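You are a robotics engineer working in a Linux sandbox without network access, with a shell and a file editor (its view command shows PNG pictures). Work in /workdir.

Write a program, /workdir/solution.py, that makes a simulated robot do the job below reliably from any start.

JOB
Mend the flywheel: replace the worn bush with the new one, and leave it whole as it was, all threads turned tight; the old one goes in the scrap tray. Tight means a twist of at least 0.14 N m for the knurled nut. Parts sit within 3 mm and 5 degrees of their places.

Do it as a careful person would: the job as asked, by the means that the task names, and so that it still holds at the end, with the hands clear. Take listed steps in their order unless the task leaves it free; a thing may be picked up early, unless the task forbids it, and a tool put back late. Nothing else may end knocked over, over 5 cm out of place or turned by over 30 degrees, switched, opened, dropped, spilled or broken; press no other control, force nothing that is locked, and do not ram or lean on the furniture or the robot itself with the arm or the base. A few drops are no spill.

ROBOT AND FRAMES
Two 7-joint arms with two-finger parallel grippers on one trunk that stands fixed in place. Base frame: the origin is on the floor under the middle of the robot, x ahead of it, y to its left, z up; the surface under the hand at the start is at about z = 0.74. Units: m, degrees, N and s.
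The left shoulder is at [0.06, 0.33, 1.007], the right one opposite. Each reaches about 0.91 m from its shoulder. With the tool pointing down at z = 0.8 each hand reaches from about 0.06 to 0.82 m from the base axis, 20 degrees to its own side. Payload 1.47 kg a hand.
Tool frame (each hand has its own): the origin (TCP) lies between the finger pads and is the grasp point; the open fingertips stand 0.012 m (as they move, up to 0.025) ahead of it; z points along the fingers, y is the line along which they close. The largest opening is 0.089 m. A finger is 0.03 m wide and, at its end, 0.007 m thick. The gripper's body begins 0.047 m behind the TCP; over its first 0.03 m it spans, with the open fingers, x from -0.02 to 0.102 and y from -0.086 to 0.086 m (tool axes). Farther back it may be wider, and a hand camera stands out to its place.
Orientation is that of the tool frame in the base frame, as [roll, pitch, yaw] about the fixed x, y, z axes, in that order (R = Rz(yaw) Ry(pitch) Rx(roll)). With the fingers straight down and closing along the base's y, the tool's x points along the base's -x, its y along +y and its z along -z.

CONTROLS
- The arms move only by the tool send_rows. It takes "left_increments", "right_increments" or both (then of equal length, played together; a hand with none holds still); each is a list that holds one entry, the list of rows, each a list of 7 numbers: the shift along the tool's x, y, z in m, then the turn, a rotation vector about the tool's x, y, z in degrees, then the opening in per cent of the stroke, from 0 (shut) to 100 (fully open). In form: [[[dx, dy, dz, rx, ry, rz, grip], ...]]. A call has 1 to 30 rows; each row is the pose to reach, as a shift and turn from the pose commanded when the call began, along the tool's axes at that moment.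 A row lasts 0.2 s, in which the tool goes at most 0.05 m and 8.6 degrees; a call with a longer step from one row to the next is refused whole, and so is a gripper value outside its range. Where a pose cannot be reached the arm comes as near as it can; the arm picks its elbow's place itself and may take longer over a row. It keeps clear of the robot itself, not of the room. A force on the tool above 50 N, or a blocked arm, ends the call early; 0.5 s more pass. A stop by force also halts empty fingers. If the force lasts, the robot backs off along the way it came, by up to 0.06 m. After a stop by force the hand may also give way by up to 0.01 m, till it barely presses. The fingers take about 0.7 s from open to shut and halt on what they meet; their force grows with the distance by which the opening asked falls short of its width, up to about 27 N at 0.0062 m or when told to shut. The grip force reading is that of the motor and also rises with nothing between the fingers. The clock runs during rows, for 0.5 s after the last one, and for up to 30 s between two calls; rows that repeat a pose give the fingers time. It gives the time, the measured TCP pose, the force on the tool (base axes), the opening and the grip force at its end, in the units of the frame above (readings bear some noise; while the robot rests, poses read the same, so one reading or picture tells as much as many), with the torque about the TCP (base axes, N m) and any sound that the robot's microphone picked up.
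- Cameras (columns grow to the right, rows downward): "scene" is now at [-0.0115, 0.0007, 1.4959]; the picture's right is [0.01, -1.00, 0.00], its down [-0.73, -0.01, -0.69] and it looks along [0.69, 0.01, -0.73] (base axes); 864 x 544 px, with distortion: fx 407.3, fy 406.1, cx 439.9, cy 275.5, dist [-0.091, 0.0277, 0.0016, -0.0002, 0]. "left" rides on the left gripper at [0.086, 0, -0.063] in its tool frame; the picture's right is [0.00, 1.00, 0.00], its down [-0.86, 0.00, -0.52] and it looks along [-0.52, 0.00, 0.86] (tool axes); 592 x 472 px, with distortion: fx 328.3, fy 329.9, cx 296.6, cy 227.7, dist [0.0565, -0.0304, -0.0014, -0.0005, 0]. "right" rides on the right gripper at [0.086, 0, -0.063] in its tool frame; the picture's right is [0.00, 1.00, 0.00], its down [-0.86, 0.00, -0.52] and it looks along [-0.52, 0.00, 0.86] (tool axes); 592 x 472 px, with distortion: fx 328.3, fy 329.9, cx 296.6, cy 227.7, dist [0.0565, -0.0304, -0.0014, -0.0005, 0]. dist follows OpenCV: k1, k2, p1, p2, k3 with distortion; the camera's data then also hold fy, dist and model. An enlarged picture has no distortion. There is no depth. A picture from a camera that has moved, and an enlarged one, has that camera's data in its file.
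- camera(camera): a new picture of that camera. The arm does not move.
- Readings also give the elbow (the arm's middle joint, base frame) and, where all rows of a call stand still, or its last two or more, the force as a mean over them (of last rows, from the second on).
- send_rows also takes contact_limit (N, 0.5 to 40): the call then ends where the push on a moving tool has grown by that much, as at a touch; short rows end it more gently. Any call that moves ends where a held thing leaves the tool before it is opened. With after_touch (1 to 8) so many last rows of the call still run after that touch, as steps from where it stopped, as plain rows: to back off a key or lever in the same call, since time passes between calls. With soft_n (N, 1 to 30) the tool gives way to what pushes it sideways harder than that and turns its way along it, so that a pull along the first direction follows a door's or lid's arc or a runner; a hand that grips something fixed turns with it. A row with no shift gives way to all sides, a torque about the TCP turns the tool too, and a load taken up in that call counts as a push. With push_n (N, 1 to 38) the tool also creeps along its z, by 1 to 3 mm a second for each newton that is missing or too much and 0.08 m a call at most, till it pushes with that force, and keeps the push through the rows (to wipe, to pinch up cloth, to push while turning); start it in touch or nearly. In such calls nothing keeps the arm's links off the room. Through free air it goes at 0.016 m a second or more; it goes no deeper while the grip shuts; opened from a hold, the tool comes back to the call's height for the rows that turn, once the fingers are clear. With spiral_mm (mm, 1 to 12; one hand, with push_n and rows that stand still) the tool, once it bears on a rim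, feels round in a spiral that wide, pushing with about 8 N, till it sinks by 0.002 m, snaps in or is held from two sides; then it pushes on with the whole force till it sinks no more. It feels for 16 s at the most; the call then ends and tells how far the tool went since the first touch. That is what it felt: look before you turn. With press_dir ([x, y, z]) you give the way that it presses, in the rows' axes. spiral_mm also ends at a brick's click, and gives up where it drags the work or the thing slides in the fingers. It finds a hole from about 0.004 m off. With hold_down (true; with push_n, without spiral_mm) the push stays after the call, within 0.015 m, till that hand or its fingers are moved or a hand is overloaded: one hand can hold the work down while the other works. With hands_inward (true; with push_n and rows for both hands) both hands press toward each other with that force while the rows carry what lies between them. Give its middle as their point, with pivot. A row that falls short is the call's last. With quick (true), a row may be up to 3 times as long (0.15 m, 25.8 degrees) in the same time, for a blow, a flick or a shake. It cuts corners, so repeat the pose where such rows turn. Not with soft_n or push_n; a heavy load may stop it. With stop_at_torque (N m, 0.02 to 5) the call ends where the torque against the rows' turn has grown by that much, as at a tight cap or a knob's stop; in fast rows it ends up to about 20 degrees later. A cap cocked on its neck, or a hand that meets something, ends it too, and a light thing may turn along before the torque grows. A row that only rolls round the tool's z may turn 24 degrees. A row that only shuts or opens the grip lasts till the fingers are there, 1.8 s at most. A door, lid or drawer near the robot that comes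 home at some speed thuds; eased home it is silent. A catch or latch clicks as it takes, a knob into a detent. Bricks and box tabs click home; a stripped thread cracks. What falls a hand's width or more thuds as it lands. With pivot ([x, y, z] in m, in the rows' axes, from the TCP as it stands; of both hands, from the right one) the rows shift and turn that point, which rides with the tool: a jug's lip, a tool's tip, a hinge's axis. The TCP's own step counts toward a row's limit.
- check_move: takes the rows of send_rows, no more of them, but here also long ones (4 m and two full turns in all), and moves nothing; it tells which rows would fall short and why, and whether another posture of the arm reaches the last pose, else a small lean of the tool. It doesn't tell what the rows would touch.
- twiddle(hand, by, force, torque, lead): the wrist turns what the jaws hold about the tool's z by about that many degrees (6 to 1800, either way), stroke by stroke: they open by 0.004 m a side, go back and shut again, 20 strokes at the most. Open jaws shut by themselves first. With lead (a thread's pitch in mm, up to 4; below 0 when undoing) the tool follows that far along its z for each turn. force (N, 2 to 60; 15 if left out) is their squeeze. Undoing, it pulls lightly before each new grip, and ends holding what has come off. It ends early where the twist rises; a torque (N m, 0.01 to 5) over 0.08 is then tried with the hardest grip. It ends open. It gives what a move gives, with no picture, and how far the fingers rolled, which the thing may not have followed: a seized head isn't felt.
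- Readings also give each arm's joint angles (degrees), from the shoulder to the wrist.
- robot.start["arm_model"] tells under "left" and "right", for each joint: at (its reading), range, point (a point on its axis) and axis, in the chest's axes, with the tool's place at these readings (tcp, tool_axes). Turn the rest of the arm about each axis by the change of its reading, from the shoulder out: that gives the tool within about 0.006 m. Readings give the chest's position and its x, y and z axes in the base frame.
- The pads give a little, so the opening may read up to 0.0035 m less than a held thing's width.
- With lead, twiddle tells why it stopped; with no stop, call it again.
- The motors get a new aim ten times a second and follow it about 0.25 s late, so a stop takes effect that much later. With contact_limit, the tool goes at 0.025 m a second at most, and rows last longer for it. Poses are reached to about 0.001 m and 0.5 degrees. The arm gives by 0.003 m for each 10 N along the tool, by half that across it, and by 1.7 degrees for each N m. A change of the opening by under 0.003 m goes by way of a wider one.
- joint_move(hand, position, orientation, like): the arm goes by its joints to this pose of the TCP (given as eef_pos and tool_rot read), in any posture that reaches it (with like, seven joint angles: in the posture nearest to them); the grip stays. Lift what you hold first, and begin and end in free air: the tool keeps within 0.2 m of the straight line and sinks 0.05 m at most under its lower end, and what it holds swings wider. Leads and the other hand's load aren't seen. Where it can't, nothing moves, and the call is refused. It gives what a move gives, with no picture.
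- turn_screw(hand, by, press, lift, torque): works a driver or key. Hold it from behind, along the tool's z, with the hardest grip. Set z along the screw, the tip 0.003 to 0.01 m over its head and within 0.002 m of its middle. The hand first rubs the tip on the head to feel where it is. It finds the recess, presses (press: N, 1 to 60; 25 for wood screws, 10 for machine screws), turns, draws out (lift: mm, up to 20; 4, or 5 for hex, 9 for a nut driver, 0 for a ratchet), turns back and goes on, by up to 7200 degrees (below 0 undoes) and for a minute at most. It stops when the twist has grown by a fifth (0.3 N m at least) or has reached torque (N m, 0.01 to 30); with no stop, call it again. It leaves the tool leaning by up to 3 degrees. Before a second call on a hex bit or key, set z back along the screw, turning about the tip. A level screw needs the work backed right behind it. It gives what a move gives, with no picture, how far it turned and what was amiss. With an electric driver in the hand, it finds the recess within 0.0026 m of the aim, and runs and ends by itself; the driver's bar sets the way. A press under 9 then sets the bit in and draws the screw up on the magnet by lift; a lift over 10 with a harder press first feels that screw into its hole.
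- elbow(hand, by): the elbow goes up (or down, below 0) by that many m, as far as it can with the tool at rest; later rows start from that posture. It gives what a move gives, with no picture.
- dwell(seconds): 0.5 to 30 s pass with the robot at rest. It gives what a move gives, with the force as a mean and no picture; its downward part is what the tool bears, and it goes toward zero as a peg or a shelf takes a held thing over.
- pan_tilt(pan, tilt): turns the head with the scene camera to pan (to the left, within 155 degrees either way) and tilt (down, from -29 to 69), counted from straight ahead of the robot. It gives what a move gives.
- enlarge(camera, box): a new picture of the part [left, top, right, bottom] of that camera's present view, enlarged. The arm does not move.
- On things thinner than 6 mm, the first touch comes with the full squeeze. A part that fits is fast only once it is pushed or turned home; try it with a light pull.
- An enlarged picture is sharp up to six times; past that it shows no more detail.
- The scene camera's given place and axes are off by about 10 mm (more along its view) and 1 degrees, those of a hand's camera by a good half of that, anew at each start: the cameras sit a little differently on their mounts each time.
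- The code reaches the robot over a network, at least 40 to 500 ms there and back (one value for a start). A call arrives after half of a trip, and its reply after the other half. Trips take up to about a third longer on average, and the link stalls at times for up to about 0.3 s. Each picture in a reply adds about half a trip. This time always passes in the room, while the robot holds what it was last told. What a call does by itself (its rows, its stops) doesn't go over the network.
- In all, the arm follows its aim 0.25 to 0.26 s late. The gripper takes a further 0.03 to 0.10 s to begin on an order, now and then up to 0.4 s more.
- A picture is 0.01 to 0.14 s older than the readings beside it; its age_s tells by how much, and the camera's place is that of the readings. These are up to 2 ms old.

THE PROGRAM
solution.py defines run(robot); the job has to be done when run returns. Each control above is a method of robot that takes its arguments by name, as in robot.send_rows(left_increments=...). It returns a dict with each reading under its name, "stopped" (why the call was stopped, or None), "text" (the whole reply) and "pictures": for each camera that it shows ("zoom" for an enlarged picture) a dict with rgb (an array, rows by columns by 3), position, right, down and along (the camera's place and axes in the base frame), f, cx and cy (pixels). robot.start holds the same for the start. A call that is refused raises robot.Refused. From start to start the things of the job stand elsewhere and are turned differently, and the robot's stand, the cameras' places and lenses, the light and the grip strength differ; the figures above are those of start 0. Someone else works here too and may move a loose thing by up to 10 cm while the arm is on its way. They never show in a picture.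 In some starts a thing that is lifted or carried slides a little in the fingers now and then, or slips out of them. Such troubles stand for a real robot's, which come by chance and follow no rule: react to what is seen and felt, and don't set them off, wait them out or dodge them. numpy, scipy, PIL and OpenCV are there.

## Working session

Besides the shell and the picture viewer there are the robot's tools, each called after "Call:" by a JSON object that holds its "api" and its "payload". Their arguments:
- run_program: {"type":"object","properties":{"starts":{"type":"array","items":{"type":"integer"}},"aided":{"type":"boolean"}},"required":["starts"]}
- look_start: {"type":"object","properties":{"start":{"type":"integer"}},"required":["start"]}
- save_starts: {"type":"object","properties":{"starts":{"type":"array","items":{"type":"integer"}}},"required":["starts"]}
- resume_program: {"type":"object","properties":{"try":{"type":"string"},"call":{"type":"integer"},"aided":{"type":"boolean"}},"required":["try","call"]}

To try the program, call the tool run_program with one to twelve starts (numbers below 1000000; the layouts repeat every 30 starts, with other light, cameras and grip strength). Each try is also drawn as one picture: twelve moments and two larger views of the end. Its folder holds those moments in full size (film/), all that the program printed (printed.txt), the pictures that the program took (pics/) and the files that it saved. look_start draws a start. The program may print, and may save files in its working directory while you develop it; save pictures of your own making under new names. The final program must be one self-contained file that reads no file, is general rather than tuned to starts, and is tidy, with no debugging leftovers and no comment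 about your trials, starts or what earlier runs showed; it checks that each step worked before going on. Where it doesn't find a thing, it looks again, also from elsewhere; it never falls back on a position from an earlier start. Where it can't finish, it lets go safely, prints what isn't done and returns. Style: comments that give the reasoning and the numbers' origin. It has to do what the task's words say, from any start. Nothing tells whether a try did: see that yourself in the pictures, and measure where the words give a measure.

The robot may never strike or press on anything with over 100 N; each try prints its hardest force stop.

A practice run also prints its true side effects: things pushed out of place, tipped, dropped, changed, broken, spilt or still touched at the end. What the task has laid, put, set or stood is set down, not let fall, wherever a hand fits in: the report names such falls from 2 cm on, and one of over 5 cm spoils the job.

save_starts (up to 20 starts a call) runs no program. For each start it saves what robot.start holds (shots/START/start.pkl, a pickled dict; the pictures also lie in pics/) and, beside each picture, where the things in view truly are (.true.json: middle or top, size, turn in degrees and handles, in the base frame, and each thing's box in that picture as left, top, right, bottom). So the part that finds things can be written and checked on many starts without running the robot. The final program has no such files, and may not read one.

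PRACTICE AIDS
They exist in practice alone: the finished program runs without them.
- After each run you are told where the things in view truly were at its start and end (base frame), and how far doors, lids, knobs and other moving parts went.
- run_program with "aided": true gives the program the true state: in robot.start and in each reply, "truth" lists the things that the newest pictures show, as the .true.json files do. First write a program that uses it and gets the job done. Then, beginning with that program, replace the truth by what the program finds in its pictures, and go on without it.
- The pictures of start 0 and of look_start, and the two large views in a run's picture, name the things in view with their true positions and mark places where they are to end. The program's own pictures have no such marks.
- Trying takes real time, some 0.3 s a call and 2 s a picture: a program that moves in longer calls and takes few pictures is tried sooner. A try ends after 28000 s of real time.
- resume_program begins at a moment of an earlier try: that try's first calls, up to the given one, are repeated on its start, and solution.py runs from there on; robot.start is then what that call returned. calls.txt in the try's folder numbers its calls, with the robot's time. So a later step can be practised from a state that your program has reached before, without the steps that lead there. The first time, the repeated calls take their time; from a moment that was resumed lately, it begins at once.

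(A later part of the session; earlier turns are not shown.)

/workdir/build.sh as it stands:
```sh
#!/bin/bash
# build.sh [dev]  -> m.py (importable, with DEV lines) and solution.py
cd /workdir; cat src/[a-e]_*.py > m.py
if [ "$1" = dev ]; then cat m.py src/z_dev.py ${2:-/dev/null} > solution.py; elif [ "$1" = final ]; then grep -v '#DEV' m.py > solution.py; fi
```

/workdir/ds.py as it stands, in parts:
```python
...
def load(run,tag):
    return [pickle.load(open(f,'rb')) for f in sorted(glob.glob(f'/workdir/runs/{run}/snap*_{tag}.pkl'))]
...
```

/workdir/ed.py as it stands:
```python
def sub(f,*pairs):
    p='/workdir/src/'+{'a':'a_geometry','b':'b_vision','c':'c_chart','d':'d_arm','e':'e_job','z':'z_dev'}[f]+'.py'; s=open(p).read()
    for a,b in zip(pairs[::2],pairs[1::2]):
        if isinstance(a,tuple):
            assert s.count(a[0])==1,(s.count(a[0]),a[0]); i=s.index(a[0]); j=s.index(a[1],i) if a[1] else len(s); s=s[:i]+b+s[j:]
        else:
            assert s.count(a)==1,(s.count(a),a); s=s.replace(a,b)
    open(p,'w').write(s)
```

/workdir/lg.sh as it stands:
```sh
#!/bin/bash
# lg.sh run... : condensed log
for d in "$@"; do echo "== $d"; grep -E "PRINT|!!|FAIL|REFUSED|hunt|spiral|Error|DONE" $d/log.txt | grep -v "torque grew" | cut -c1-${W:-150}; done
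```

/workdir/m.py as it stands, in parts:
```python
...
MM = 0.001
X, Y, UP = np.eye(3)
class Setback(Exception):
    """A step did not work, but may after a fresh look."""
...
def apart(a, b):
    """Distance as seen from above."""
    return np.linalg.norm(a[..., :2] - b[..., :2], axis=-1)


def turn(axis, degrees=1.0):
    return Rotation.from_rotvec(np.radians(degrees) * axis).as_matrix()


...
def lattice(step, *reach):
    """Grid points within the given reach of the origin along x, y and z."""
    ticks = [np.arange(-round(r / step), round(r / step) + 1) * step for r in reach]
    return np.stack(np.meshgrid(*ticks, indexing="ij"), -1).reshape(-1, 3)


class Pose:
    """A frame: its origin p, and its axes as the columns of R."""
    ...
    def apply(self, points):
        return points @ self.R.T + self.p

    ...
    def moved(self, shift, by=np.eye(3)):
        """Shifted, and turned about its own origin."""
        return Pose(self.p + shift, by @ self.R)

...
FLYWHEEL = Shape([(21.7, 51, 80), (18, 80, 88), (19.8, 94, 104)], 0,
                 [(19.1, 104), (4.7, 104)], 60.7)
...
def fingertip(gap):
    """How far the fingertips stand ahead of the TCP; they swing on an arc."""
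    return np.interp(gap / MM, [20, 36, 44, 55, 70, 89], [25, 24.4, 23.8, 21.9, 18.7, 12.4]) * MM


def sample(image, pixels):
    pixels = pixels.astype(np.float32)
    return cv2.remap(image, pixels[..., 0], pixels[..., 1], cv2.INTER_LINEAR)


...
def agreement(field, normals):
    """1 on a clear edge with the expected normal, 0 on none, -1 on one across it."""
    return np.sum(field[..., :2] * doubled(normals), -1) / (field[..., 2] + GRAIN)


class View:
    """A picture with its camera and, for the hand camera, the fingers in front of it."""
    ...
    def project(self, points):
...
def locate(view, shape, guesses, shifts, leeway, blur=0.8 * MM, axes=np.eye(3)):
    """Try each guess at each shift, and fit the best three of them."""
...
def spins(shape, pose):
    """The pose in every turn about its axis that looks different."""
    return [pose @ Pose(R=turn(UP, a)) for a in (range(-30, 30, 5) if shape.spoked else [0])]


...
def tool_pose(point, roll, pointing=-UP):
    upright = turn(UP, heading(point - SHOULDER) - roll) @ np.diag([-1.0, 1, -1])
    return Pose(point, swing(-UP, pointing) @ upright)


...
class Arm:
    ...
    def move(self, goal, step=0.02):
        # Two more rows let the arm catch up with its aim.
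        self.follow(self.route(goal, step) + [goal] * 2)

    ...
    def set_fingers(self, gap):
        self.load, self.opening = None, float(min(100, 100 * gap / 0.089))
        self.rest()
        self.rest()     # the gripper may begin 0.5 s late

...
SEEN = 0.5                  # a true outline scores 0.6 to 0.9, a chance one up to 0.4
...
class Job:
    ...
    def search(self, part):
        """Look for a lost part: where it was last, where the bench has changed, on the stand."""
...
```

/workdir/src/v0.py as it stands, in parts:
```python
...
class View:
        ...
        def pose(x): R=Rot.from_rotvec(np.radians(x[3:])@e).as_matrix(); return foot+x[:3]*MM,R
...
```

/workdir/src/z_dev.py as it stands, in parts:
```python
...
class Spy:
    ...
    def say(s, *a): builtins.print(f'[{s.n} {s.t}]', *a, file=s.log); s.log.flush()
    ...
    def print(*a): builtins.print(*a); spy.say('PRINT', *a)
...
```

```bash
cd /workdir; ls -la --time-style=full-iso runs/035_start304 runs/035_start304/pics | cut -c24-; cat runs/035_start304/{log,printed,calls}.txt; echo; W=260 ./lg.sh runs/035_start302; ls -la --time-style=full-iso runs/035_*/log.txt | cut -c24-; free -m; nproc
```

```text
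ent    4096 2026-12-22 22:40:30.595088153 +0000 .
ent    4096 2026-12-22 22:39:51.363086719 +0000 ..
ent     105 1970-01-01 00:00:00.000000000 +0000 calls.txt
ent    4096 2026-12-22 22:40:30.531088151 +0000 film
ent 1027836 1970-01-01 00:00:00.000000000 +0000 film.png
ent     184 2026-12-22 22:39:50.499086688 +0000 log.txt
ent    4096 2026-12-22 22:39:58.923637160 +0000 pics
ent       0 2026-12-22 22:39:27.836626973 +0000 printed.txt
ent 1411343 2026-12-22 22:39:33.419086064 +0000 snap004.pkl
ent  840342 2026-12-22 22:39:58.975086998 +0000 snap006.pkl
ent   78836 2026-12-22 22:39:27.433861247 +0000 solution.py



t   4096 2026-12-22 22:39:58.923637160 +0000 .
t   4096 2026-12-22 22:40:30.595088153 +0000 ..
t    276 1970-01-01 00:00:00.000000000 +0000 000_left.json
t 326982 1970-01-01 00:00:00.000000000 +0000 000_left.png
t    273 1970-01-01 00:00:00.000000000 +0000 000_right.json
t 313069 1970-01-01 00:00:00.000000000 +0000 000_right.png
t    278 1970-01-01 00:00:00.000000000 +0000 000_scene.json
t 584479 1970-01-01 00:00:00.000000000 +0000 000_scene.png
t    198 1970-01-01 00:00:00.000000000 +0000 005_zoom.json
t 569322 1970-01-01 00:00:00.000000000 +0000 005_zoom.png
t    279 1970-01-01 00:00:00.000000000 +0000 008_right.json
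t 347458 1970-01-01 00:00:00.000000000 +0000 008_right.png
[4 7.2] sightings [(array([ 0.675, -0.203,  0.74 ]), 0.73), (array([ 0.675, -0.204,  0.74 ]), 0.73), (array([ 0.749, -0.236,  0.74 ]), 0.33)]
[4 7.2] brass [ 0.552 -0.241  0.74 ] 0.83
1 3.2 s send_rows
2 5.8 s joint_move
3 7.2 s pan_tilt
4 7.4 s enlarge
5 18.0 s send_rows
6 18.2 s camera

== runs/035_start302
[17 52.0]   !! send_rows ['stopped in row 1 (right hand): the force on the tool passed its limit at 50 N (the readings are from after the stop); the commanded pose is now the measured one'] [4, 38, 30, 85, -20, 62, -138]
[120 264.0]   !! send_rows ['stopped in row 1 (right hand): the held thing left the tool; the commanded pose is now the measured one'] [12, 35, 20, 83, -13, 64, -148]
[120 264.0] PRINT knurled nut: it slipped out of the fingers
[131 282.7] hunt knurled nut [ 0.6167 -0.0531  0.8433] tilt 1.4 q 0.67 ERR [-0.3 -0.1 -0.7] true tilt 0
[224 481.1]   !! send_rows ['stopped in row 6 (right hand): the held thing left the tool; the commanded pose is now the measured one'] [14, 19, 18, 119, -8, 43, -130]
[224 481.1] PRINT new bush: it slipped out of the fingers
[235 500.0] hunt new bush [ 0.4811 -0.0564  0.7576] tilt 0.4 q 0.85 ERR [ 0.1 -0.4  0.6] true tilt 0
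[313 656.8]   !! send_rows ['stopped in row 3 (right hand): the held thing left the tool; the commanded pose is now the measured one'] [-4, 14, 25, 129, -9, 39, -138]
[313 656.8] PRINT knurled nut: it slipped out of the fingers
[324 675.3] hunt knurled nut [ 0.484  -0.1535  0.7472] tilt 0.0 q 0.79 ERR [ 0.  -0.5 -0.8] true tilt 0
[431 857.0] PRINT The flywheel is mended.
[431 857.0] DONE cpu 58
t 6121 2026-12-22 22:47:13.224499764 +0000 runs/035_start300/log.txt
t 6417 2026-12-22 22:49:42.219225493 +0000 runs/035_start301/log.txt
t 8612 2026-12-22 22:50:23.107109809 +0000 runs/035_start302/log.txt
t 5995 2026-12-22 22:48:02.567104673 +0000 runs/035_start303/log.txt
t  184 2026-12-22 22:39:50.499086688 +0000 runs/035_start304/log.txt
t 6080 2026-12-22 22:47:18.431103059 +0000 runs/035_start305/log.txt
t 6459 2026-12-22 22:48:44.839106218 +0000 runs/035_start306/log.txt
t 6454 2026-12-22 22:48:50.423779960 +0000 runs/035_start307/log.txt
t 7844 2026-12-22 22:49:36.819364035 +0000 runs/035_start308/log.txt
t 5700 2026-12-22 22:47:21.083103156 +0000 runs/035_start309/log.txt
t 6224 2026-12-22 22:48:27.355105578 +0000 runs/035_start310/log.txt
t 6515 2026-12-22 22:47:41.516789117 +0000 runs/035_start311/log.txt
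               total        used        free      shared  buff/cache   available
Mem:            3984         354        3416          13         440        3630
Swap:              0           0           0
2
```

```bash
cd /workdir && dmesg 2>/dev/null | tail -3; cat /sys/fs/cgroup/memory.events 2>/dev/null; head -16 runs/035_start302/log.txt | cut -c1-250; sed -n 12,24p runs/035_start302/calls.txt | tr '\n' ';'; grep -h "felt" runs/035_*/log.txt runs/025_*/log.txt; grep -c "left the tool" runs/035_*/log.txt
```

```text
[4 7.2] sightings [(array([ 0.614, -0.031,  0.74 ]), 0.78), (array([0.586, 0.013, 0.74 ]), 0.29), (array([0.703, 0.098, 0.74 ]), 0.28)]
[4 7.2] brass [ 0.481 -0.041  0.74 ] 0.86
[6 18.3] cal view 30 [619.2 -55.8 731.5] 0.79
[8 27.0] cal view 120 [614.1 -56.3 730.9] 0.78
[10 32.8] cal view 210 [614.1 -50.9 732.7] 0.7
[12 36.5] cal view 210 [612.1 -50.6 732. ] 0.73
[14 42.2] cal view 120 [614.4 -57.1 731.2] 0.76
[16 48.0] cal view 30 [620.2 -55.7 731.4] 0.76
[17 52.0]   !! send_rows ['stopped in row 1 (right hand): the force on the tool passed its limit at 50 N (the readings are from after the stop); the commanded pose is now the measured one'] [4, 38, 30, 85, -20, 62, -138]
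[17 52.0] brass [ 0.481 -0.041  0.74 ] 0.86
[19 55.3] cal view 30 [602.4  23.1 756.4] 0.24
[19 55.3] brass [ 0.481 -0.041  0.74 ] 0.86
[21 62.8] cal view 30 [735.8  55.7 720.1] 0.21
[25 72.5] sightings [(array([ 0.621, -0.03 ,  0.74 ]), 0.78), (array([ 0.707, -0.019,  0.74 ]), 0.31), (array([ 0.701, -0.16 ,  0.74 ]), 0.3)]
[25 72.5] brass [ 0.488 -0.04   0.74 ] 0.87
[27 84.2] cal view 30 [619.2 -55.4 731.9] 0.75
12 36.7 s camera;13 42.2 s send_rows;14 42.4 s camera;15 48.0 s send_rows;16 48.2 s camera;17 52.0 s send_rows;18 55.3 s send_rows;19 55.5 s camera;20 62.8 s send_rows;21 63.0 s camera;22 68.6 s send_rows;23 71.1 s joint_move;24 72.5 s pan_tilt;[21 57.9] felt 0.7398 [-0.2 -0.1  0. ]
[21 57.5] felt 0.7396 [0.2 0.1 0.1]
[41 122.9] felt 0.7397 [-0.7 -0.5 -0.8]
[21 62.5] felt 0.7398 [ 0.1 -0.3  1.1]
[21 57.7] felt 0.7399 [-0.6  0.2  0.4]
[21 60.7] felt 0.7396 [-0.5  0.4  1.7]
[21 64.0] felt 0.7396 [0.3 0.7 0.6]
[21 58.0] felt 0.7398 [-0.2  0.2  0.7]
[21 55.2] felt 0.7398 [0.3 0.5 1.2]
[21 60.7] felt 0.7396 [-0.5 -0.2  0.9]
[21 56.8] felt 0.7399 [-0.2 -0.6  0.4]
[43 101.9] felt 0.7397 [-0.5 -0.1  0.5]
[35 82.9] felt 0.7398 [ 0.2 -0.1  1.1]
[35 80.6] felt 0.7398 [-1.4  0.7  0.5]
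[35 92.7] felt 0.7399 [ 0.4 -0.4 -0.1]
[35 81.0] felt 0.7398 [-0.1  0.1 -0.5]
[35 92.3] felt 0.7399 [ 0.4 -0.1  0.4]
[35 82.7] felt 0.7398 [-0.3 -0.1 -0.1]
[35 77.4] felt 0.7399 [0.7 0.6 2.1]
runs/035_start300/log.txt:1
runs/035_start301/log.txt:1
runs/035_start302/log.txt:3
runs/035_start303/log.txt:1
runs/035_start304/log.txt:0
runs/035_start305/log.txt:1
runs/035_start306/log.txt:2
runs/035_start307/log.txt:1
runs/035_start308/log.txt:3
runs/035_start309/log.txt:1
runs/035_start310/log.txt:1
runs/035_start311/log.txt:1
```

```bash
cd /workdir && cat > tm.py <<'EOF'
from m import *
import pickle,resource,time
def mem(): return resource.getrusage(resource.RUSAGE_SELF).ru_maxrss//1024
o=pickle.load(open('runs/035_start304/snap006.pkl','rb')); v=View(o['pictures']['right']); print(mem()); t=time.time()
p,q=locate(v,FLYWHEEL,spins(FLYWHEEL,Pose([.675,-.203,.74],turn(UP,30)))[4:9],lattice(2.5*MM,.045,.045,.02),[9,9,9,.05,.05,9],1.5*MM)
print(p.p,q,mem(),time.time()-t)
EOF
export OMP_NUM_THREADS=1; python tm.py; cat > /tmp/e1.py <<'EOF'
from ed import sub
sub('b','''        return agreement(sample(field, self.project(points + shifts[:, None])), normals).mean(1)
''','''        # A hundred shifts at a time, to spare the memory.
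        return np.concatenate([agreement(sample(field, self.project(points + some[:, None])), normals).mean(1)
                               for some in np.array_split(shifts, 1 + len(shifts) // 100)])
''')
sub('e','''        self.arm.set_fingers(0)
        top = tool_pose(stand.apply((FLYWHEEL.height + fingertip(0)) * UP), 30)
        self.arm.move(top.moved(0.012 * UP))
''','''        top = tool_pose(stand.apply((FLYWHEEL.height + fingertip(0)) * UP), 30)
        self.arm.move(top.moved(0.012 * UP))
        self.arm.set_fingers(0)
''')
sub('d','''# the robot also stops so after the fingers have shut on air''','''# a stop that doesn't matter while the fingers hold no part''')
sub('z',"round(time.process_time() - t0))","round(time.process_time() - t0), 'MB', __import__('resource').getrusage(0).ru_maxrss // 1024)")
EOF
PYTHONPATH=. python /tmp/e1.py && ./build.sh dev && python tm.py; grep -n "set_fingers(0)" -B3 -A3 src/e_job.py | head -40
```

```text
94
[ 0.67472844 -0.20439286  0.73225665] 0.7877658435201391 792 3.1200435161590576
94
[ 0.67472844 -0.20439286  0.73225665] 0.7877658435201391 112 2.1284193992614746
213-        # Views from straight above can't tell a lower bench from a higher camera.
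214-        top = tool_pose(stand.apply((FLYWHEEL.height + fingertip(0)) * UP), 30)
215-        self.arm.move(top.moved(0.012 * UP))
216:        self.arm.set_fingers(0)
217-        if not self.arm.probe(top.moved(-0.02 * UP), MM, 3):
218-            raise Setback("the nut was not felt")
219-        bench = self.arm.pose.p[2] - fingertip(0) - FLYWHEEL.height
--
455-        tools = [tool_pose(top - fingertip(0) * pointing, roll, pointing) for roll in range(30, 331, 15)
456-                 for pointing in (unit(lean * outward - UP) for lean in (0, 0.3, 0.6))]
457-        tool, = self.choose(rated(tools, hand_points(0), chart))
458:        arm.set_fingers(0)
459-        self.travel(tool.moved(0.03 * UP))
460-        if arm.probe(tool.moved(-0.004 * UP), 0.002, 3):
461-            arm.follow(arm.route(arm.pose.moved(way), 0.003), push_n=5, soft_n=15)
```

```bash
cd /workdir && cat > /tmp/e1.py <<'EOF'
from ed import sub
sub('z',"""            if o.get('pictures'):
""","""            f = o.get('right_wrist_force')
            if f is not None and np.linalg.norm(f) > 12: s.say('FORCE', f, [x.name for x in traceback.extract_stack()[-6:-1]])
            if o.get('pictures'):
""")
EOF
PYTHONPATH=. python /tmp/e1.py && ./build.sh dev && sed -i 's/PRINT|/PRINT|FORCE|/' lg.sh
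```

```text
(no output)
```

Call:
{"api": "run_program", "payload": {"starts": [304,312,313,314,315,316,317,318,319,320,321,322], "aided": true}}

```text
start 304: the program ran to its end; ended at 599 s after 312 calls; force stops 0; side effects: none; picture: runs/036_start304/film.png
truly, at the start (base frame, m): new bush middle [0.547, -0.236, 0.757], turned -179.0 degrees; spoked wheel middle [0.667, -0.203, 0.804], turned -90.0 degrees; clutch ring middle [0.667, -0.203, 0.824], turned -90.0 degrees; knurled nut middle [0.667, -0.203, 0.836], turned -90.0 degrees; scrap top [0.614, -0.016, 0.744], turned -159.0 degrees; form slice middle [0.569, 0.177, 0.75], turned -94.0 degrees; scrap tray middle [0.614, -0.016, 0.751], turned -159.0 degrees; finial middle [0.677, 0.092, 0.751], turned -90.0 degrees
truly, at the end (base frame, m): new bush middle [0.667, -0.203, 0.802], turned -170.0 degrees; spoked wheel middle [0.667, -0.202, 0.804], turned -90.0 degrees; clutch ring middle [0.667, -0.203, 0.824], turned -90.0 degrees; knurled nut middle [0.667, -0.203, 0.836], turned -100.0 degrees; worn bush middle [0.614, -0.016, 0.761], turned -103.0 degrees; scrap top [0.614, -0.016, 0.744], turned -159.0 degrees
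The flywheel is mended.

start 312: the program ran to its end; ended at 752 s after 394 calls; force stops 0; side effects: none; picture: runs/036_start312/film.png
truly, at the start (base frame, m): new bush middle [0.556, 0.104, 0.757], turned 178.0 degrees; spoked wheel middle [0.667, -0.053, 0.804], turned -90.0 degrees; clutch ring middle [0.667, -0.053, 0.824], turned -90.0 degrees; knurled nut middle [0.667, -0.053, 0.836], turned -90.0 degrees; scrap top [0.535, -0.025, 0.744], turned -44.0 degrees; scrap tray middle [0.535, -0.025, 0.751], turned -44.0 degrees
truly, at the end (base frame, m): new bush middle [0.667, -0.053, 0.802], turned 162.0 degrees; spoked wheel middle [0.666, -0.053, 0.804], turned -90.0 degrees; clutch ring middle [0.667, -0.053, 0.824], turned -112.0 degrees; knurled nut middle [0.667, -0.053, 0.836], turned -92.0 degrees; worn bush middle [0.532, -0.026, 0.761], turned 149.0 degrees; scrap top [0.535, -0.025, 0.744], turned -44.0 degrees; form slice middle [0.564, 0.447, 0.75], turned -85.0 degrees
worn bush: it slipped out of the fingers
clutch ring: it slipped out of the fingers
The flywheel is mended.

start 313: the program ran to its end; ended at 636 s after 333 calls; force stops 0; side effects: none; picture: runs/036_start313/film.png
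truly, at the start (base frame, m): new bush middle [0.727, -0.095, 0.757], turned 18.0 degrees; spoked wheel middle [0.667, -0.153, 0.804], turned -90.0 degrees; clutch ring middle [0.667, -0.153, 0.824], turned -90.0 degrees; knurled nut middle [0.667, -0.153, 0.836], turned -90.0 degrees; scrap top [0.649, 0.032, 0.744], turned 154.0 degrees; form slice middle [0.569, 0.227, 0.75], turned -94.0 degrees; scrap tray middle [0.649, 0.032, 0.751], turned 154.0 degrees; finial middle [0.677, 0.142, 0.751], turned -90.0 degrees; form slice middle [0.675, 0.227, 0.75], turned -87.0 degrees; form slice middle [0.564, 0.347, 0.75], turned -85.0 degrees; form slice middle [0.677, 0.347, 0.75], turned -93.0 degrees
truly, at the end (base frame, m): new bush middle [0.667, -0.153, 0.802], turned 100.0 degrees; spoked wheel middle [0.666, -0.153, 0.804], turned -89.0 degrees; clutch ring middle [0.667, -0.153, 0.824], turned -90.0 degrees; knurled nut middle [0.667, -0.153, 0.836], turned -88.0 degrees; worn bush middle [0.651, 0.031, 0.761], turned 180.0 degrees; scrap top [0.649, 0.032, 0.744], turned 154.0 degrees
The flywheel is mended.

start 314: the program ran to its end; ended at 647 s after 325 calls; force stops 0; side effects: none; picture: runs/036_start314/film.png
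truly, at the start (base frame, m): new bush middle [0.545, 0.038, 0.757], turned 172.0 degrees; spoked wheel middle [0.617, -0.103, 0.804], turned -90.0 degrees; clutch ring middle [0.617, -0.103, 0.824], turned -90.0 degrees; knurled nut middle [0.617, -0.103, 0.836], turned -90.0 degrees; scrap top [0.682, -0.005, 0.744], turned -56.0 degrees; form slice middle [0.519, 0.277, 0.75], turned -94.0 degrees; finial middle [0.627, 0.192, 0.751], turned -90.0 degrees; form slice middle [0.625, 0.277, 0.75], turned -87.0 degrees; form slice middle [0.514, 0.397, 0.75], turned -85.0 degrees; form slice middle [0.627, 0.397, 0.75], turned -93.0 degrees
truly, at the end (base frame, m): new bush middle [0.617, -0.103, 0.802], turned 97.0 degrees; spoked wheel middle [0.616, -0.103, 0.804], turned -90.0 degrees; clutch ring middle [0.617, -0.103, 0.824], turned -90.0 degrees; knurled nut middle [0.617, -0.103, 0.836], turned -92.0 degrees; worn bush middle [0.682, -0.009, 0.761], turned 165.0 degrees; scrap top [0.682, -0.005, 0.744], turned -56.0 degrees; form slice middle [0.514, 0.397, 0.75], turned -85.0 degrees
The flywheel is mended.

start 315: the program ran to its end; ended at 582 s after 312 calls; force stops 0; side effects: none; picture: runs/036_start315/film.png
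truly, at the start (base frame, m): new bush middle [0.524, 0.038, 0.757], turned 100.0 degrees; spoked wheel middle [0.667, -0.103, 0.804], turned -90.0 degrees; clutch ring middle [0.667, -0.103, 0.824], turned -90.0 degrees; knurled nut middle [0.667, -0.103, 0.836], turned -90.0 degrees; scrap top [0.667, 0.061, 0.744], turned -118.0 degrees; form slice middle [0.569, 0.277, 0.75], turned -94.0 degrees; scrap tray middle [0.667, 0.061, 0.751], turned -118.0 degrees
truly, at the end (base frame, m): new bush middle [0.667, -0.103, 0.802], turned 90.0 degrees; spoked wheel middle [0.667, -0.103, 0.804], turned -90.0 degrees; clutch ring middle [0.667, -0.103, 0.824], turned -90.0 degrees; knurled nut middle [0.667, -0.103, 0.836], turned -82.0 degrees; worn bush middle [0.669, 0.061, 0.761], turned -75.0 degrees; scrap top [0.667, 0.061, 0.744], turned -118.0 degrees
The flywheel is mended.

start 316: the program ran to its end; ended at 582 s after 320 calls; force stops 0; side effects: none; picture: runs/036_start316/film.png
truly, at the start (base frame, m): new bush middle [0.47, -0.216, 0.757], turned 134.0 degrees; spoked wheel middle [0.617, -0.203, 0.804], turned -90.0 degrees; clutch ring middle [0.617, -0.203, 0.824], turned -90.0 degrees; knurled nut middle [0.617, -0.203, 0.836], turned -90.0 degrees; scrap top [0.579, -0.076, 0.744], turned -76.0 degrees; form slice middle [0.519, 0.177, 0.75], turned -94.0 degrees; finial middle [0.627, 0.092, 0.751], turned -90.0 degrees; scrap tray middle [0.579, -0.076, 0.751], turned -76.0 degrees; form slice middle [0.514, 0.297, 0.75], turned -85.0 degrees; form slice middle [0.624, 0.177, 0.75], turned -87.0 degrees
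truly, at the end (base frame, m): new bush middle [0.617, -0.203, 0.802], turned 122.0 degrees; spoked wheel middle [0.617, -0.202, 0.804], turned -90.0 degrees; clutch ring middle [0.617, -0.202, 0.824], turned -91.0 degrees; knurled nut middle [0.617, -0.203, 0.836], turned -100.0 degrees; worn bush middle [0.584, -0.077, 0.761], turned -60.0 degrees; scrap top [0.579, -0.076, 0.744], turned -76.0 degrees
The flywheel is mended.

start 317: the program ran to its end; ended at 638 s after 344 calls; force stops 0; side effects: none; picture: runs/036_start317/film.png
truly, at the start (base frame, m): new bush middle [0.553, 0.101, 0.757], turned -36.0 degrees; spoked wheel middle [0.667, -0.103, 0.804], turned -90.0 degrees; clutch ring middle [0.667, -0.103, 0.824], turned -90.0 degrees; knurled nut middle [0.667, -0.103, 0.836], turned -90.0 degrees; scrap top [0.7, 0.068, 0.744], turned 74.0 degrees; form slice middle [0.569, 0.277, 0.75], turned -94.0 degrees; finial middle [0.677, 0.192, 0.751], turned -90.0 degrees; form slice middle [0.675, 0.277, 0.75], turned -87.0 degrees; form slice middle [0.564, 0.397, 0.75], turned -85.0 degrees; scrap tray middle [0.7, 0.068, 0.751], turned 74.0 degrees
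truly, at the end (base frame, m): new bush middle [0.667, -0.103, 0.802], turned -65.0 degrees; spoked wheel middle [0.667, -0.102, 0.804], turned -90.0 degrees; clutch ring middle [0.667, -0.103, 0.824], turned -96.0 degrees; knurled nut middle [0.667, -0.103, 0.836], turned -92.0 degrees; worn bush middle [0.694, 0.068, 0.761], turned 90.0 degrees; scrap top [0.7, 0.068, 0.744], turned 74.0 degrees
clutch ring: it slipped out of the fingers
new bush: it is not where it was expected
The flywheel is mended.

start 318: the program ran to its end; ended at 639 s after 325 calls; force stops 0; side effects: none; picture: runs/036_start318/film.png
truly, at the start (base frame, m): new bush middle [0.458, 0.079, 0.757], turned -122.0 degrees; spoked wheel middle [0.617, -0.053, 0.804], turned -90.0 degrees; clutch ring middle [0.617, -0.053, 0.824], turned -90.0 degrees; knurled nut middle [0.617, -0.053, 0.836], turned -90.0 degrees; scrap top [0.607, 0.094, 0.744], turned 64.0 degrees; scrap tray middle [0.607, 0.094, 0.751], turned 64.0 degrees; form slice middle [0.519, 0.327, 0.75], turned -94.0 degrees
truly, at the end (base frame, m): new bush middle [0.617, -0.053, 0.802], turned -30.0 degrees; spoked wheel middle [0.616, -0.052, 0.804], turned -90.0 degrees; clutch ring middle [0.617, -0.053, 0.824], turned -91.0 degrees; knurled nut middle [0.617, -0.053, 0.836], turned -94.0 degrees; worn bush middle [0.611, 0.092, 0.761], turned -75.0 degrees; scrap top [0.607, 0.094, 0.744], turned 64.0 degrees; form slice middle [0.514, 0.447, 0.75], turned -85.0 degrees
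The flywheel is mended.

start 319: the program ran to its end; ended at 624 s after 345 calls; force stops 0; side effects: none; picture: runs/036_start319/film.png
truly, at the start (base frame, m): new bush middle [0.524, -0.048, 0.757], turned -143.0 degrees; spoked wheel middle [0.617, -0.153, 0.804], turned -90.0 degrees; clutch ring middle [0.617, -0.153, 0.824], turned -90.0 degrees; knurled nut middle [0.617, -0.153, 0.836], turned -90.0 degrees; scrap top [0.64, 0.06, 0.744], turned -95.0 degrees; form slice middle [0.519, 0.227, 0.75], turned -94.0 degrees; finial middle [0.627, 0.142, 0.751], turned -90.0 degrees; scrap tray middle [0.64, 0.06, 0.751], turned -95.0 degrees; form slice middle [0.624, 0.227, 0.75], turned -87.0 degrees; form slice middle [0.514, 0.347, 0.75], turned -85.0 degrees
truly, at the end (base frame, m): new bush middle [0.617, -0.153, 0.802], turned 162.0 degrees; spoked wheel middle [0.617, -0.153, 0.804], turned -90.0 degrees; clutch ring middle [0.617, -0.152, 0.824], turned -90.0 degrees; knurled nut middle [0.617, -0.153, 0.836], turned -104.0 degrees; worn bush middle [0.642, 0.06, 0.761], turned -75.0 degrees; scrap top [0.64, 0.06, 0.744], turned -95.0 degrees; form slice middle [0.514, 0.347, 0.75], turned -85.0 degrees
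new bush: it is not where it was expected
The flywheel is mended.

start 320: the program ran to its end; ended at 663 s after 322 calls; force stops 0; side effects: none; picture: runs/036_start320/film.png
truly, at the start (base frame, m): new bush middle [0.578, 0.135, 0.757], turned -56.0 degrees; spoked wheel middle [0.617, -0.103, 0.804], turned -90.0 degrees; clutch ring middle [0.617, -0.103, 0.824], turned -90.0 degrees; knurled nut middle [0.617, -0.103, 0.836], turned -90.0 degrees; scrap top [0.68, 0.041, 0.744], turned -99.0 degrees; form slice middle [0.519, 0.277, 0.75], turned -94.0 degrees; finial middle [0.627, 0.192, 0.751], turned -90.0 degrees
truly, at the end (base frame, m): new bush middle [0.617, -0.102, 0.802], turned -148.0 degrees; spoked wheel middle [0.616, -0.102, 0.804], turned -90.0 degrees; clutch ring middle [0.617, -0.102, 0.824], turned -90.0 degrees; knurled nut middle [0.617, -0.103, 0.836], turned -93.0 degrees; worn bush middle [0.683, 0.04, 0.761], turned -75.0 degrees; scrap top [0.68, 0.041, 0.744], turned -99.0 degrees; form slice middle [0.514, 0.397, 0.75], turned -85.0 degrees
The flywheel is mended.

start 321: the program ran to its end; ended at 642 s after 349 calls; force stops 0; side effects: none; picture: runs/036_start321/film.png
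truly, at the start (base frame, m): new bush middle [0.589, 0.008, 0.757], turned -108.0 degrees; spoked wheel middle [0.717, -0.153, 0.804], turned -90.0 degrees; clutch ring middle [0.717, -0.153, 0.824], turned -90.0 degrees; knurled nut middle [0.717, -0.153, 0.836], turned -90.0 degrees; scrap top [0.706, 0.007, 0.744], turned -111.0 degrees
truly, at the end (base frame, m): new bush middle [0.717, -0.152, 0.802], turned -116.0 degrees; spoked wheel middle [0.716, -0.152, 0.804], turned -90.0 degrees; clutch ring middle [0.717, -0.152, 0.824], turned -91.0 degrees; knurled nut middle [0.717, -0.153, 0.836], turned -140.0 degrees; worn bush middle [0.7, 0.009, 0.761], turned -75.0 degrees; scrap top [0.706, 0.007, 0.744], turned -111.0 degrees
new bush: it is not where it was expected
The flywheel is mended.

start 322: the program ran to its end; ended at 551 s after 309 calls; force stops 0; side effects: none; picture: runs/036_start322/film.png
truly, at the start (base frame, m): new bush middle [0.529, -0.143, 0.757], turned 84.0 degrees; spoked wheel middle [0.617, -0.153, 0.804], turned -90.0 degrees; clutch ring middle [0.617, -0.153, 0.824], turned -90.0 degrees; knurled nut middle [0.617, -0.153, 0.836], turned -90.0 degrees; scrap top [0.572, 0.012, 0.744], turned -81.0 degrees; form slice middle [0.519, 0.227, 0.75], turned -94.0 degrees; scrap tray middle [0.572, 0.012, 0.751], turned -81.0 degrees; finial middle [0.627, 0.142, 0.751], turned -90.0 degrees
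truly, at the end (base frame, m): new bush middle [0.617, -0.153, 0.802], turned 84.0 degrees; spoked wheel middle [0.616, -0.153, 0.804], turned -90.0 degrees; clutch ring middle [0.617, -0.153, 0.824], turned -90.0 degrees; knurled nut middle [0.617, -0.153, 0.836], turned -86.0 degrees; worn bush middle [0.572, 0.011, 0.761], turned -75.0 degrees; scrap top [0.572, 0.012, 0.744], turned -81.0 degrees; form slice middle [0.514, 0.347, 0.75], turned -85.0 degrees
The flywheel is mended.
```

```bash
cd /workdir && W=170 ./lg.sh runs/036_* | grep -v "is mended"; cat > st.py <<'EOF'
import re,sys,glob,collections,numpy as np
D=collections.defaultdict(list); E=collections.defaultdict(list)
for d in sorted(sum((glob.glob(a) for a in sys.argv[1:]),[])):
    tw=[]
    for l in open(d+'/log.txt'):
        g=re.search(r'\] (confirm|hold|seat) (.*?) \[.* q (\S+)',l)
        if g:
            D[g[1]+' '+g[2]].append((float(g[3]),d[5:]))
            e=re.search(r'ERR \[(.*?)\]',l)
            if e and float(g[3])>0.5: E[g[1]+' '+g[2]].append(np.hypot(*[float(x) for x in e[1].split()][:2]))
        g=re.search(r'\] cal view .*\] (\S+)',l)
        if g: D['cal'].append((float(g[1]),d[5:]))
        g=re.search(r'\] inspect (\S+) (\S+)',l)
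        if g: D['insp'].append((float(g[1]),d[5:])); D['inspred'].append((float(g[2]),d[5:]))
        g=re.search(r'\] tray .*\] (0\.\d+) ',l)
        if g: D['tray'].append((float(g[1]),d[5:]))
        g=re.search(r'\] twist (\S+)',l)
        if g: tw.append(float(g[1]))
    if tw: D['twist'].append((tw[-1],d[5:])); D['-ntw'].append((-len(tw),d[5:]))
for k,v in sorted(D.items()):
    v.sort(); print(k.ljust(20),len(v),'med %.2f'%v[len(v)//2][0],' '.join('%.2f(%s)'%(q,d[9:]) for q,d in v[:5]),'maxerr %.1f'%max(E[k]) if E[k] else '')
EOF
python st.py 'runs/03[56]_*'
```

```text
== runs/036_start304
[312 598.6] DONE cpu 17 MB 189
== runs/036_start312
[145 298.1]   !! send_rows ['stopped in row 15 (right hand): the held thing left the tool; the commanded pose is now the measured one'] [10, 47, 23, 66, -18, 71, -132]
[145 298.1] PRINT worn bush: it slipped out of the fingers
[156 316.0] hunt worn bush [ 0.667  -0.0531  0.8016] tilt 0.1 q 0.74 ERR [ 0.  -0.1 -0.4] true tilt 0
[247 498.8]   !! send_rows ['stopped in row 1 (right hand): the held thing left the tool; the commanded pose is now the measured one'] [21, 45, 6, 67, -5, 68, -137]
[247 498.8] PRINT clutch ring: it slipped out of the fingers
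[258 516.8] hunt clutch ring [ 0.6672 -0.0533  0.8234] tilt 0.2 q 0.83 ERR [ 0.2 -0.3 -0.6] true tilt 0
[394 751.8] DONE cpu 24 MB 202
== runs/036_start313
[29 66.1] hunt new bush [ 0.7276 -0.0953  0.7568] tilt 0.1 q 0.65 ERR [ 0.6 -0.3 -0.2] true tilt 0
[36 95.0] hunt new bush [ 0.7272 -0.095   0.7569] tilt 0.3 q 0.74 ERR [ 0.2  0.  -0.1] true tilt 0
[333 636.4] DONE cpu 31 MB 202
== runs/036_start314
[325 647.3] DONE cpu 17 MB 198
== runs/036_start315
[312 581.6] DONE cpu 17 MB 183
== runs/036_start316
[320 581.5] DONE cpu 17 MB 197
== runs/036_start317
[108 203.4]   !! send_rows ['stopped in row 10 (right hand): the held thing left the tool; the commanded pose is now the measured one'] [6, 19, 15, 118, -7, 44, -139]
[108 203.4] PRINT clutch ring: it slipped out of the fingers
[119 220.1] hunt clutch ring [ 0.5477 -0.1645  0.743 ] tilt 0.5 q 0.89 ERR [-0.3 -0.5 -1. ] true tilt 0
[169 325.4] PRINT new bush: it is not where it was expected
[178 340.5] hunt new bush [0.4866 0.1743 0.7567] tilt 0.1 q 0.76 ERR [ 0.6  0.3 -0.3] true tilt 0
[185 360.3] hunt new bush [0.4864 0.1739 0.7568] tilt 0.1 q 0.85 ERR [ 0.4 -0.1 -0.2] true tilt 0
[344 637.5] DONE cpu 26 MB 198
== runs/036_start318
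[325 639.1] DONE cpu 16 MB 198
== runs/036_start319
[162 310.4] PRINT new bush: it is not where it was expected
[171 325.8] hunt new bush [ 0.6172 -0.0422  0.7573] tilt 0.8 q 0.87 ERR [ 0.2 -1.2  0.3] true tilt 0
[178 345.9] hunt new bush [ 0.6173 -0.0415  0.7579] tilt 0.2 q 0.84 ERR [ 0.3 -0.5  0.9] true tilt 0
[345 624.2] DONE cpu 23 MB 189
== runs/036_start320
[322 662.4] DONE cpu 18 MB 198
== runs/036_start321
[168 320.8] PRINT new bush: it is not where it was expected
[177 336.1] hunt new bush [ 0.5949 -0.046   0.7571] tilt 0.0 q 0.88 ERR [-1.1  1.   0.1] true tilt 0
[184 356.1] hunt new bush [ 0.5955 -0.0462  0.7571] tilt 0.0 q 0.87 ERR [-0.5  0.8  0.1] true tilt 0
[349 641.5] DONE cpu 24 MB 198
== runs/036_start322
[309 550.6] DONE cpu 17 MB 191
-ntw                 23 med -5.00 -9.00(307) -8.00(302) -7.00(310) -7.00(321) -6.00(318) 
cal                  146 med 0.78 0.21(302) 0.24(302) 0.70(302) 0.70(302) 0.70(303) 
confirm clutch ring  48 med 0.85 0.82(309) 0.82(309) 0.82(310) 0.83(301) 0.83(320) maxerr 1.3
confirm knurled nut  47 med 0.89 0.86(309) 0.86(318) 0.86(318) 0.87(301) 0.87(304) maxerr 1.6
confirm new bush     42 med 0.86 -0.01(319) 0.00(317) 0.08(321) 0.63(308) 0.76(307) maxerr 1.4
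confirm wheel        47 med 0.63 0.17(301) 0.56(305) 0.57(305) 0.57(312) 0.57(312) maxerr 1.2
confirm worn bush    23 med 0.77 0.66(309) 0.69(301) 0.69(319) 0.71(318) 0.72(310) maxerr 1.2
hold clutch ring     24 med 0.64 0.44(303) 0.50(306) 0.53(320) 0.56(309) 0.57(301) maxerr 1.1
hold knurled nut     23 med 0.64 0.53(320) 0.54(318) 0.56(309) 0.59(314) 0.60(304) maxerr 0.9
hold new bush        23 med 0.85 0.77(301) 0.79(307) 0.81(300) 0.81(304) 0.82(320) maxerr 1.4
hold wheel           23 med 0.67 0.63(301) 0.64(300) 0.64(309) 0.65(311) 0.65(304) maxerr 1.7
insp                 24 med 0.78 0.15(300) 0.70(303) 0.71(313) 0.71(300) 0.73(302) 
inspred              24 med 0.71 0.04(300) 0.58(308) 0.58(310) 0.62(305) 0.62(306) 
seat clutch ring     23 med 0.78 0.69(300) 0.73(314) 0.74(320) 0.76(301) 0.76(309) maxerr 1.4
seat knurled nut     23 med 0.63 0.52(319) 0.57(307) 0.58(302) 0.59(301) 0.59(322) maxerr 1.3
seat new bush        23 med 0.70 0.65(300) 0.66(302) 0.66(313) 0.67(317) 0.68(312) maxerr 1.8
seat wheel           23 med 0.66 0.61(300) 0.63(301) 0.64(322) 0.65(302) 0.65(305) maxerr 2.1
tray                 43 med 0.72 0.47(309) 0.49(306) 0.51(317) 0.53(308) 0.57(306) 
twist                23 med 0.44 0.27(315) 0.28(307) 0.31(313) 0.34(305) 0.35(322) 
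```

Call:
{"api": "save_starts", "payload": {"starts": [1000,1001,1002,1003,1004,1005,1006,1007,1008,1009,1010,1011,1012,1013,1014,1015,1016,1017,1018,1019]}}

```text
shots/1000: start.pkl, pics/000_scene.true.json, pics/000_right.true.json, pics/000_left.true.json
shots/1001: start.pkl, pics/000_scene.true.json, pics/000_right.true.json, pics/000_left.true.json
shots/1002: start.pkl, pics/000_scene.true.json, pics/000_right.true.json, pics/000_left.true.json
shots/1003: start.pkl, pics/000_scene.true.json, pics/000_right.true.json, pics/000_left.true.json
shots/1004: start.pkl, pics/000_scene.true.json, pics/000_right.true.json, pics/000_left.true.json
shots/1005: start.pkl, pics/000_scene.true.json, pics/000_right.true.json, pics/000_left.true.json
shots/1006: start.pkl, pics/000_scene.true.json, pics/000_right.true.json, pics/000_left.true.json
shots/1007: start.pkl, pics/000_scene.true.json, pics/000_right.true.json, pics/000_left.true.json
shots/1008: start.pkl, pics/000_scene.true.json, pics/000_right.true.json, pics/000_left.true.json
shots/1009: start.pkl, pics/000_scene.true.json, pics/000_right.true.json, pics/000_left.true.json
shots/1010: start.pkl, pics/000_scene.true.json, pics/000_right.true.json, pics/000_left.true.json
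shots/1011: start.pkl, pics/000_scene.true.json, pics/000_right.true.json, pics/000_left.true.json
shots/1012: start.pkl, pics/000_scene.true.json, pics/000_right.true.json, pics/000_left.true.json
shots/1013: start.pkl, pics/000_scene.true.json, pics/000_right.true.json, pics/000_left.true.json
shots/1014: start.pkl, pics/000_scene.true.json, pics/000_right.true.json, pics/000_left.true.json
shots/1015: start.pkl, pics/000_scene.true.json, pics/000_right.true.json, pics/000_left.true.json
shots/1016: start.pkl, pics/000_scene.true.json, pics/000_right.true.json, pics/000_left.true.json
shots/1017: start.pkl, pics/000_scene.true.json, pics/000_right.true.json, pics/000_left.true.json
shots/1018: start.pkl, pics/000_scene.true.json, pics/000_right.true.json, pics/000_left.true.json
shots/1019: start.pkl, pics/000_scene.true.json, pics/000_right.true.json, pics/000_left.true.json
```

```bash
cd /workdir && cat > /tmp/e1.py <<'EOF'
from ed import sub
sub('e','''SEEN = 0.5                  # a true outline scores 0.6 to 0.9, a chance one up to 0.4
''','''SEEN = 0.5                  # a true outline scores 0.6 to 0.9, a chance one up to 0.45
''',
'''        self.pose = None        # where it is, or was last
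''','''        self.seen = SEEN - 0.1 * bool(shape.spoked)     # chance does worse on a large outline
        self.pose = None        # where it is, or was last
''',
'''        if score < SEEN:
            raise Setback("it is not where it was expected")''','''        if score < part.seen:
            raise Setback("it is not where it was expected")''',
'''        if score < SEEN - 0.1:
            raise Setback("it sits awry''','''        if score < SEEN - 0.2:      # in the fingers' shade, and surely there
            raise Setback("it sits awry''',
'''            if score < SEEN - 0.1 or apart(pose.p, around) < 0.04:''','''            if score < part.seen - 0.1 or apart(pose.p, around) < 0.04:''',
'''        if score < SEEN:
            return False''','''        if score < part.seen:
            return False''')
EOF
PYTHONPATH=. python /tmp/e1.py && ./build.sh dev; du -sh runs shots; df -h . | tail -1
```

```text
4.8G	runs
207M	shots
/dev/vda        252G  6.4G   75G   8% /
```

Call:
{"api": "save_starts", "payload": {"starts": [1020,1021,1022,1023,1024,1025,1026,1027,1028,1029,1030,1031,1032,1033,1034,1035,1036,1037,1038,1039]}}

```text
shots/1020: start.pkl, pics/000_scene.true.json, pics/000_right.true.json, pics/000_left.true.json
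shots/1021: start.pkl, pics/000_scene.true.json, pics/000_right.true.json, pics/000_left.true.json
shots/1022: start.pkl, pics/000_scene.true.json, pics/000_right.true.json, pics/000_left.true.json
shots/1023: start.pkl, pics/000_scene.true.json, pics/000_right.true.json, pics/000_left.true.json
shots/1024: start.pkl, pics/000_scene.true.json, pics/000_right.true.json, pics/000_left.true.json
shots/1025: start.pkl, pics/000_scene.true.json, pics/000_right.true.json, pics/000_left.true.json
shots/1026: start.pkl, pics/000_scene.true.json, pics/000_right.true.json, pics/000_left.true.json
shots/1027: start.pkl, pics/000_scene.true.json, pics/000_right.true.json, pics/000_left.true.json
shots/1028: start.pkl, pics/000_scene.true.json, pics/000_right.true.json, pics/000_left.true.json
shots/1029: start.pkl, pics/000_scene.true.json, pics/000_right.true.json, pics/000_left.true.json
shots/1030: start.pkl, pics/000_scene.true.json, pics/000_right.true.json, pics/000_left.true.json
shots/1031: start.pkl, pics/000_scene.true.json, pics/000_right.true.json, pics/000_left.true.json
shots/1032: start.pkl, pics/000_scene.true.json, pics/000_right.true.json, pics/000_left.true.json
shots/1033: start.pkl, pics/000_scene.true.json, pics/000_right.true.json, pics/000_left.true.json
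shots/1034: start.pkl, pics/000_scene.true.json, pics/000_right.true.json, pics/000_left.true.json
shots/1035: start.pkl, pics/000_scene.true.json, pics/000_right.true.json, pics/000_left.true.json
shots/1036: start.pkl, pics/000_scene.true.json, pics/000_right.true.json, pics/000_left.true.json
shots/1037: start.pkl, pics/000_scene.true.json, pics/000_right.true.json, pics/000_left.true.json
shots/1038: start.pkl, pics/000_scene.true.json, pics/000_right.true.json, pics/000_left.true.json
shots/1039: start.pkl, pics/000_scene.true.json, pics/000_right.true.json, pics/000_left.true.json
```

Call:
{"api": "save_starts", "payload": {"starts": [1040,1041,1042,1043,1044,1045,1046,1047,1048,1049,1050,1051,1052,1053,1054,1055,1056,1057,1058,1059]}}

```text
shots/1040: start.pkl, pics/000_scene.true.json, pics/000_right.true.json, pics/000_left.true.json
shots/1041: start.pkl, pics/000_scene.true.json, pics/000_right.true.json, pics/000_left.true.json
shots/1042: start.pkl, pics/000_scene.true.json, pics/000_right.true.json, pics/000_left.true.json
shots/1043: start.pkl, pics/000_scene.true.json, pics/000_right.true.json, pics/000_left.true.json
shots/1044: start.pkl, pics/000_scene.true.json, pics/000_right.true.json, pics/000_left.true.json
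shots/1045: start.pkl, pics/000_scene.true.json, pics/000_right.true.json, pics/000_left.true.json
shots/1046: start.pkl, pics/000_scene.true.json, pics/000_right.true.json, pics/000_left.true.json
shots/1047: start.pkl, pics/000_scene.true.json, pics/000_right.true.json, pics/000_left.true.json
shots/1048: start.pkl, pics/000_scene.true.json, pics/000_right.true.json, pics/000_left.true.json
shots/1049: start.pkl, pics/000_scene.true.json, pics/000_right.true.json, pics/000_left.true.json
shots/1050: start.pkl, pics/000_scene.true.json, pics/000_right.true.json, pics/000_left.true.json
shots/1051: start.pkl, pics/000_scene.true.json, pics/000_right.true.json, pics/000_left.true.json
shots/1052: start.pkl, pics/000_scene.true.json, pics/000_right.true.json, pics/000_left.true.json
shots/1053: start.pkl, pics/000_scene.true.json, pics/000_right.true.json, pics/000_left.true.json
shots/1054: start.pkl, pics/000_scene.true.json, pics/000_right.true.json, pics/000_left.true.json
shots/1055: start.pkl, pics/000_scene.true.json, pics/000_right.true.json, pics/000_left.true.json
shots/1056: start.pkl, pics/000_scene.true.json, pics/000_right.true.json, pics/000_left.true.json
shots/1057: start.pkl, pics/000_scene.true.json, pics/000_right.true.json, pics/000_left.true.json
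shots/1058: start.pkl, pics/000_scene.true.json, pics/000_right.true.json, pics/000_left.true.json
shots/1059: start.pkl, pics/000_scene.true.json, pics/000_right.true.json, pics/000_left.true.json
```

Call:
{"api": "save_starts", "payload": {"starts": [1060,1061,1062,1063,1064,1065,1066,1067,1068,1069,1070,1071,1072,1073,1074,1075,1076,1077,1078,1079]}}

```text
shots/1060: start.pkl, pics/000_scene.true.json, pics/000_right.true.json, pics/000_left.true.json
shots/1061: start.pkl, pics/000_scene.true.json, pics/000_right.true.json, pics/000_left.true.json
shots/1062: start.pkl, pics/000_scene.true.json, pics/000_right.true.json, pics/000_left.true.json
shots/1063: start.pkl, pics/000_scene.true.json, pics/000_right.true.json, pics/000_left.true.json
shots/1064: start.pkl, pics/000_scene.true.json, pics/000_right.true.json, pics/000_left.true.json
shots/1065: start.pkl, pics/000_scene.true.json, pics/000_right.true.json, pics/000_left.true.json
shots/1066: start.pkl, pics/000_scene.true.json, pics/000_right.true.json, pics/000_left.true.json
shots/1067: start.pkl, pics/000_scene.true.json, pics/000_right.true.json, pics/000_left.true.json
shots/1068: start.pkl, pics/000_scene.true.json, pics/000_right.true.json, pics/000_left.true.json
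shots/1069: start.pkl, pics/000_scene.true.json, pics/000_right.true.json, pics/000_left.true.json
shots/1070: start.pkl, pics/000_scene.true.json, pics/000_right.true.json, pics/000_left.true.json
shots/1071: start.pkl, pics/000_scene.true.json, pics/000_right.true.json, pics/000_left.true.json
shots/1072: start.pkl, pics/000_scene.true.json, pics/000_right.true.json, pics/000_left.true.json
shots/1073: start.pkl, pics/000_scene.true.json, pics/000_right.true.json, pics/000_left.true.json
shots/1074: start.pkl, pics/000_scene.true.json, pics/000_right.true.json, pics/000_left.true.json
shots/1075: start.pkl, pics/000_scene.true.json, pics/000_right.true.json, pics/000_left.true.json
shots/1076: start.pkl, pics/000_scene.true.json, pics/000_right.true.json, pics/000_left.true.json
shots/1077: start.pkl, pics/000_scene.true.json, pics/000_right.true.json, pics/000_left.true.json
shots/1078: start.pkl, pics/000_scene.true.json, pics/000_right.true.json, pics/000_left.true.json
shots/1079: start.pkl, pics/000_scene.true.json, pics/000_right.true.json, pics/000_left.true.json
```

Call:
{"api": "save_starts", "payload": {"starts": [1080,1081,1082,1083,1084,1085,1086,1087,1088,1089,1090,1091,1092,1093,1094,1095,1096,1097,1098,1099]}}

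```text
shots/1080: start.pkl, pics/000_scene.true.json, pics/000_right.true.json, pics/000_left.true.json
shots/1081: start.pkl, pics/000_scene.true.json, pics/000_right.true.json, pics/000_left.true.json
shots/1082: start.pkl, pics/000_scene.true.json, pics/000_right.true.json, pics/000_left.true.json
shots/1083: start.pkl, pics/000_scene.true.json, pics/000_right.true.json, pics/000_left.true.json
shots/1084: start.pkl, pics/000_scene.true.json, pics/000_right.true.json, pics/000_left.true.json
shots/1085: start.pkl, pics/000_scene.true.json, pics/000_right.true.json, pics/000_left.true.json
shots/1086: start.pkl, pics/000_scene.true.json, pics/000_right.true.json, pics/000_left.true.json
shots/1087: start.pkl, pics/000_scene.true.json, pics/000_right.true.json, pics/000_left.true.json
shots/1088: start.pkl, pics/000_scene.true.json, pics/000_right.true.json, pics/000_left.true.json
shots/1089: start.pkl, pics/000_scene.true.json, pics/000_right.true.json, pics/000_left.true.json
shots/1090: start.pkl, pics/000_scene.true.json, pics/000_right.true.json, pics/000_left.true.json
shots/1091: start.pkl, pics/000_scene.true.json, pics/000_right.true.json, pics/000_left.true.json
shots/1092: start.pkl, pics/000_scene.true.json, pics/000_right.true.json, pics/000_left.true.json
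shots/1093: start.pkl, pics/000_scene.true.json, pics/000_right.true.json, pics/000_left.true.json
shots/1094: start.pkl, pics/000_scene.true.json, pics/000_right.true.json, pics/000_left.true.json
shots/1095: start.pkl, pics/000_scene.true.json, pics/000_right.true.json, pics/000_left.true.json
shots/1096: start.pkl, pics/000_scene.true.json, pics/000_right.true.json, pics/000_left.true.json
shots/1097: start.pkl, pics/000_scene.true.json, pics/000_right.true.json, pics/000_left.true.json
shots/1098: start.pkl, pics/000_scene.true.json, pics/000_right.true.json, pics/000_left.true.json
shots/1099: start.pkl, pics/000_scene.true.json, pics/000_right.true.json, pics/000_left.true.json
```

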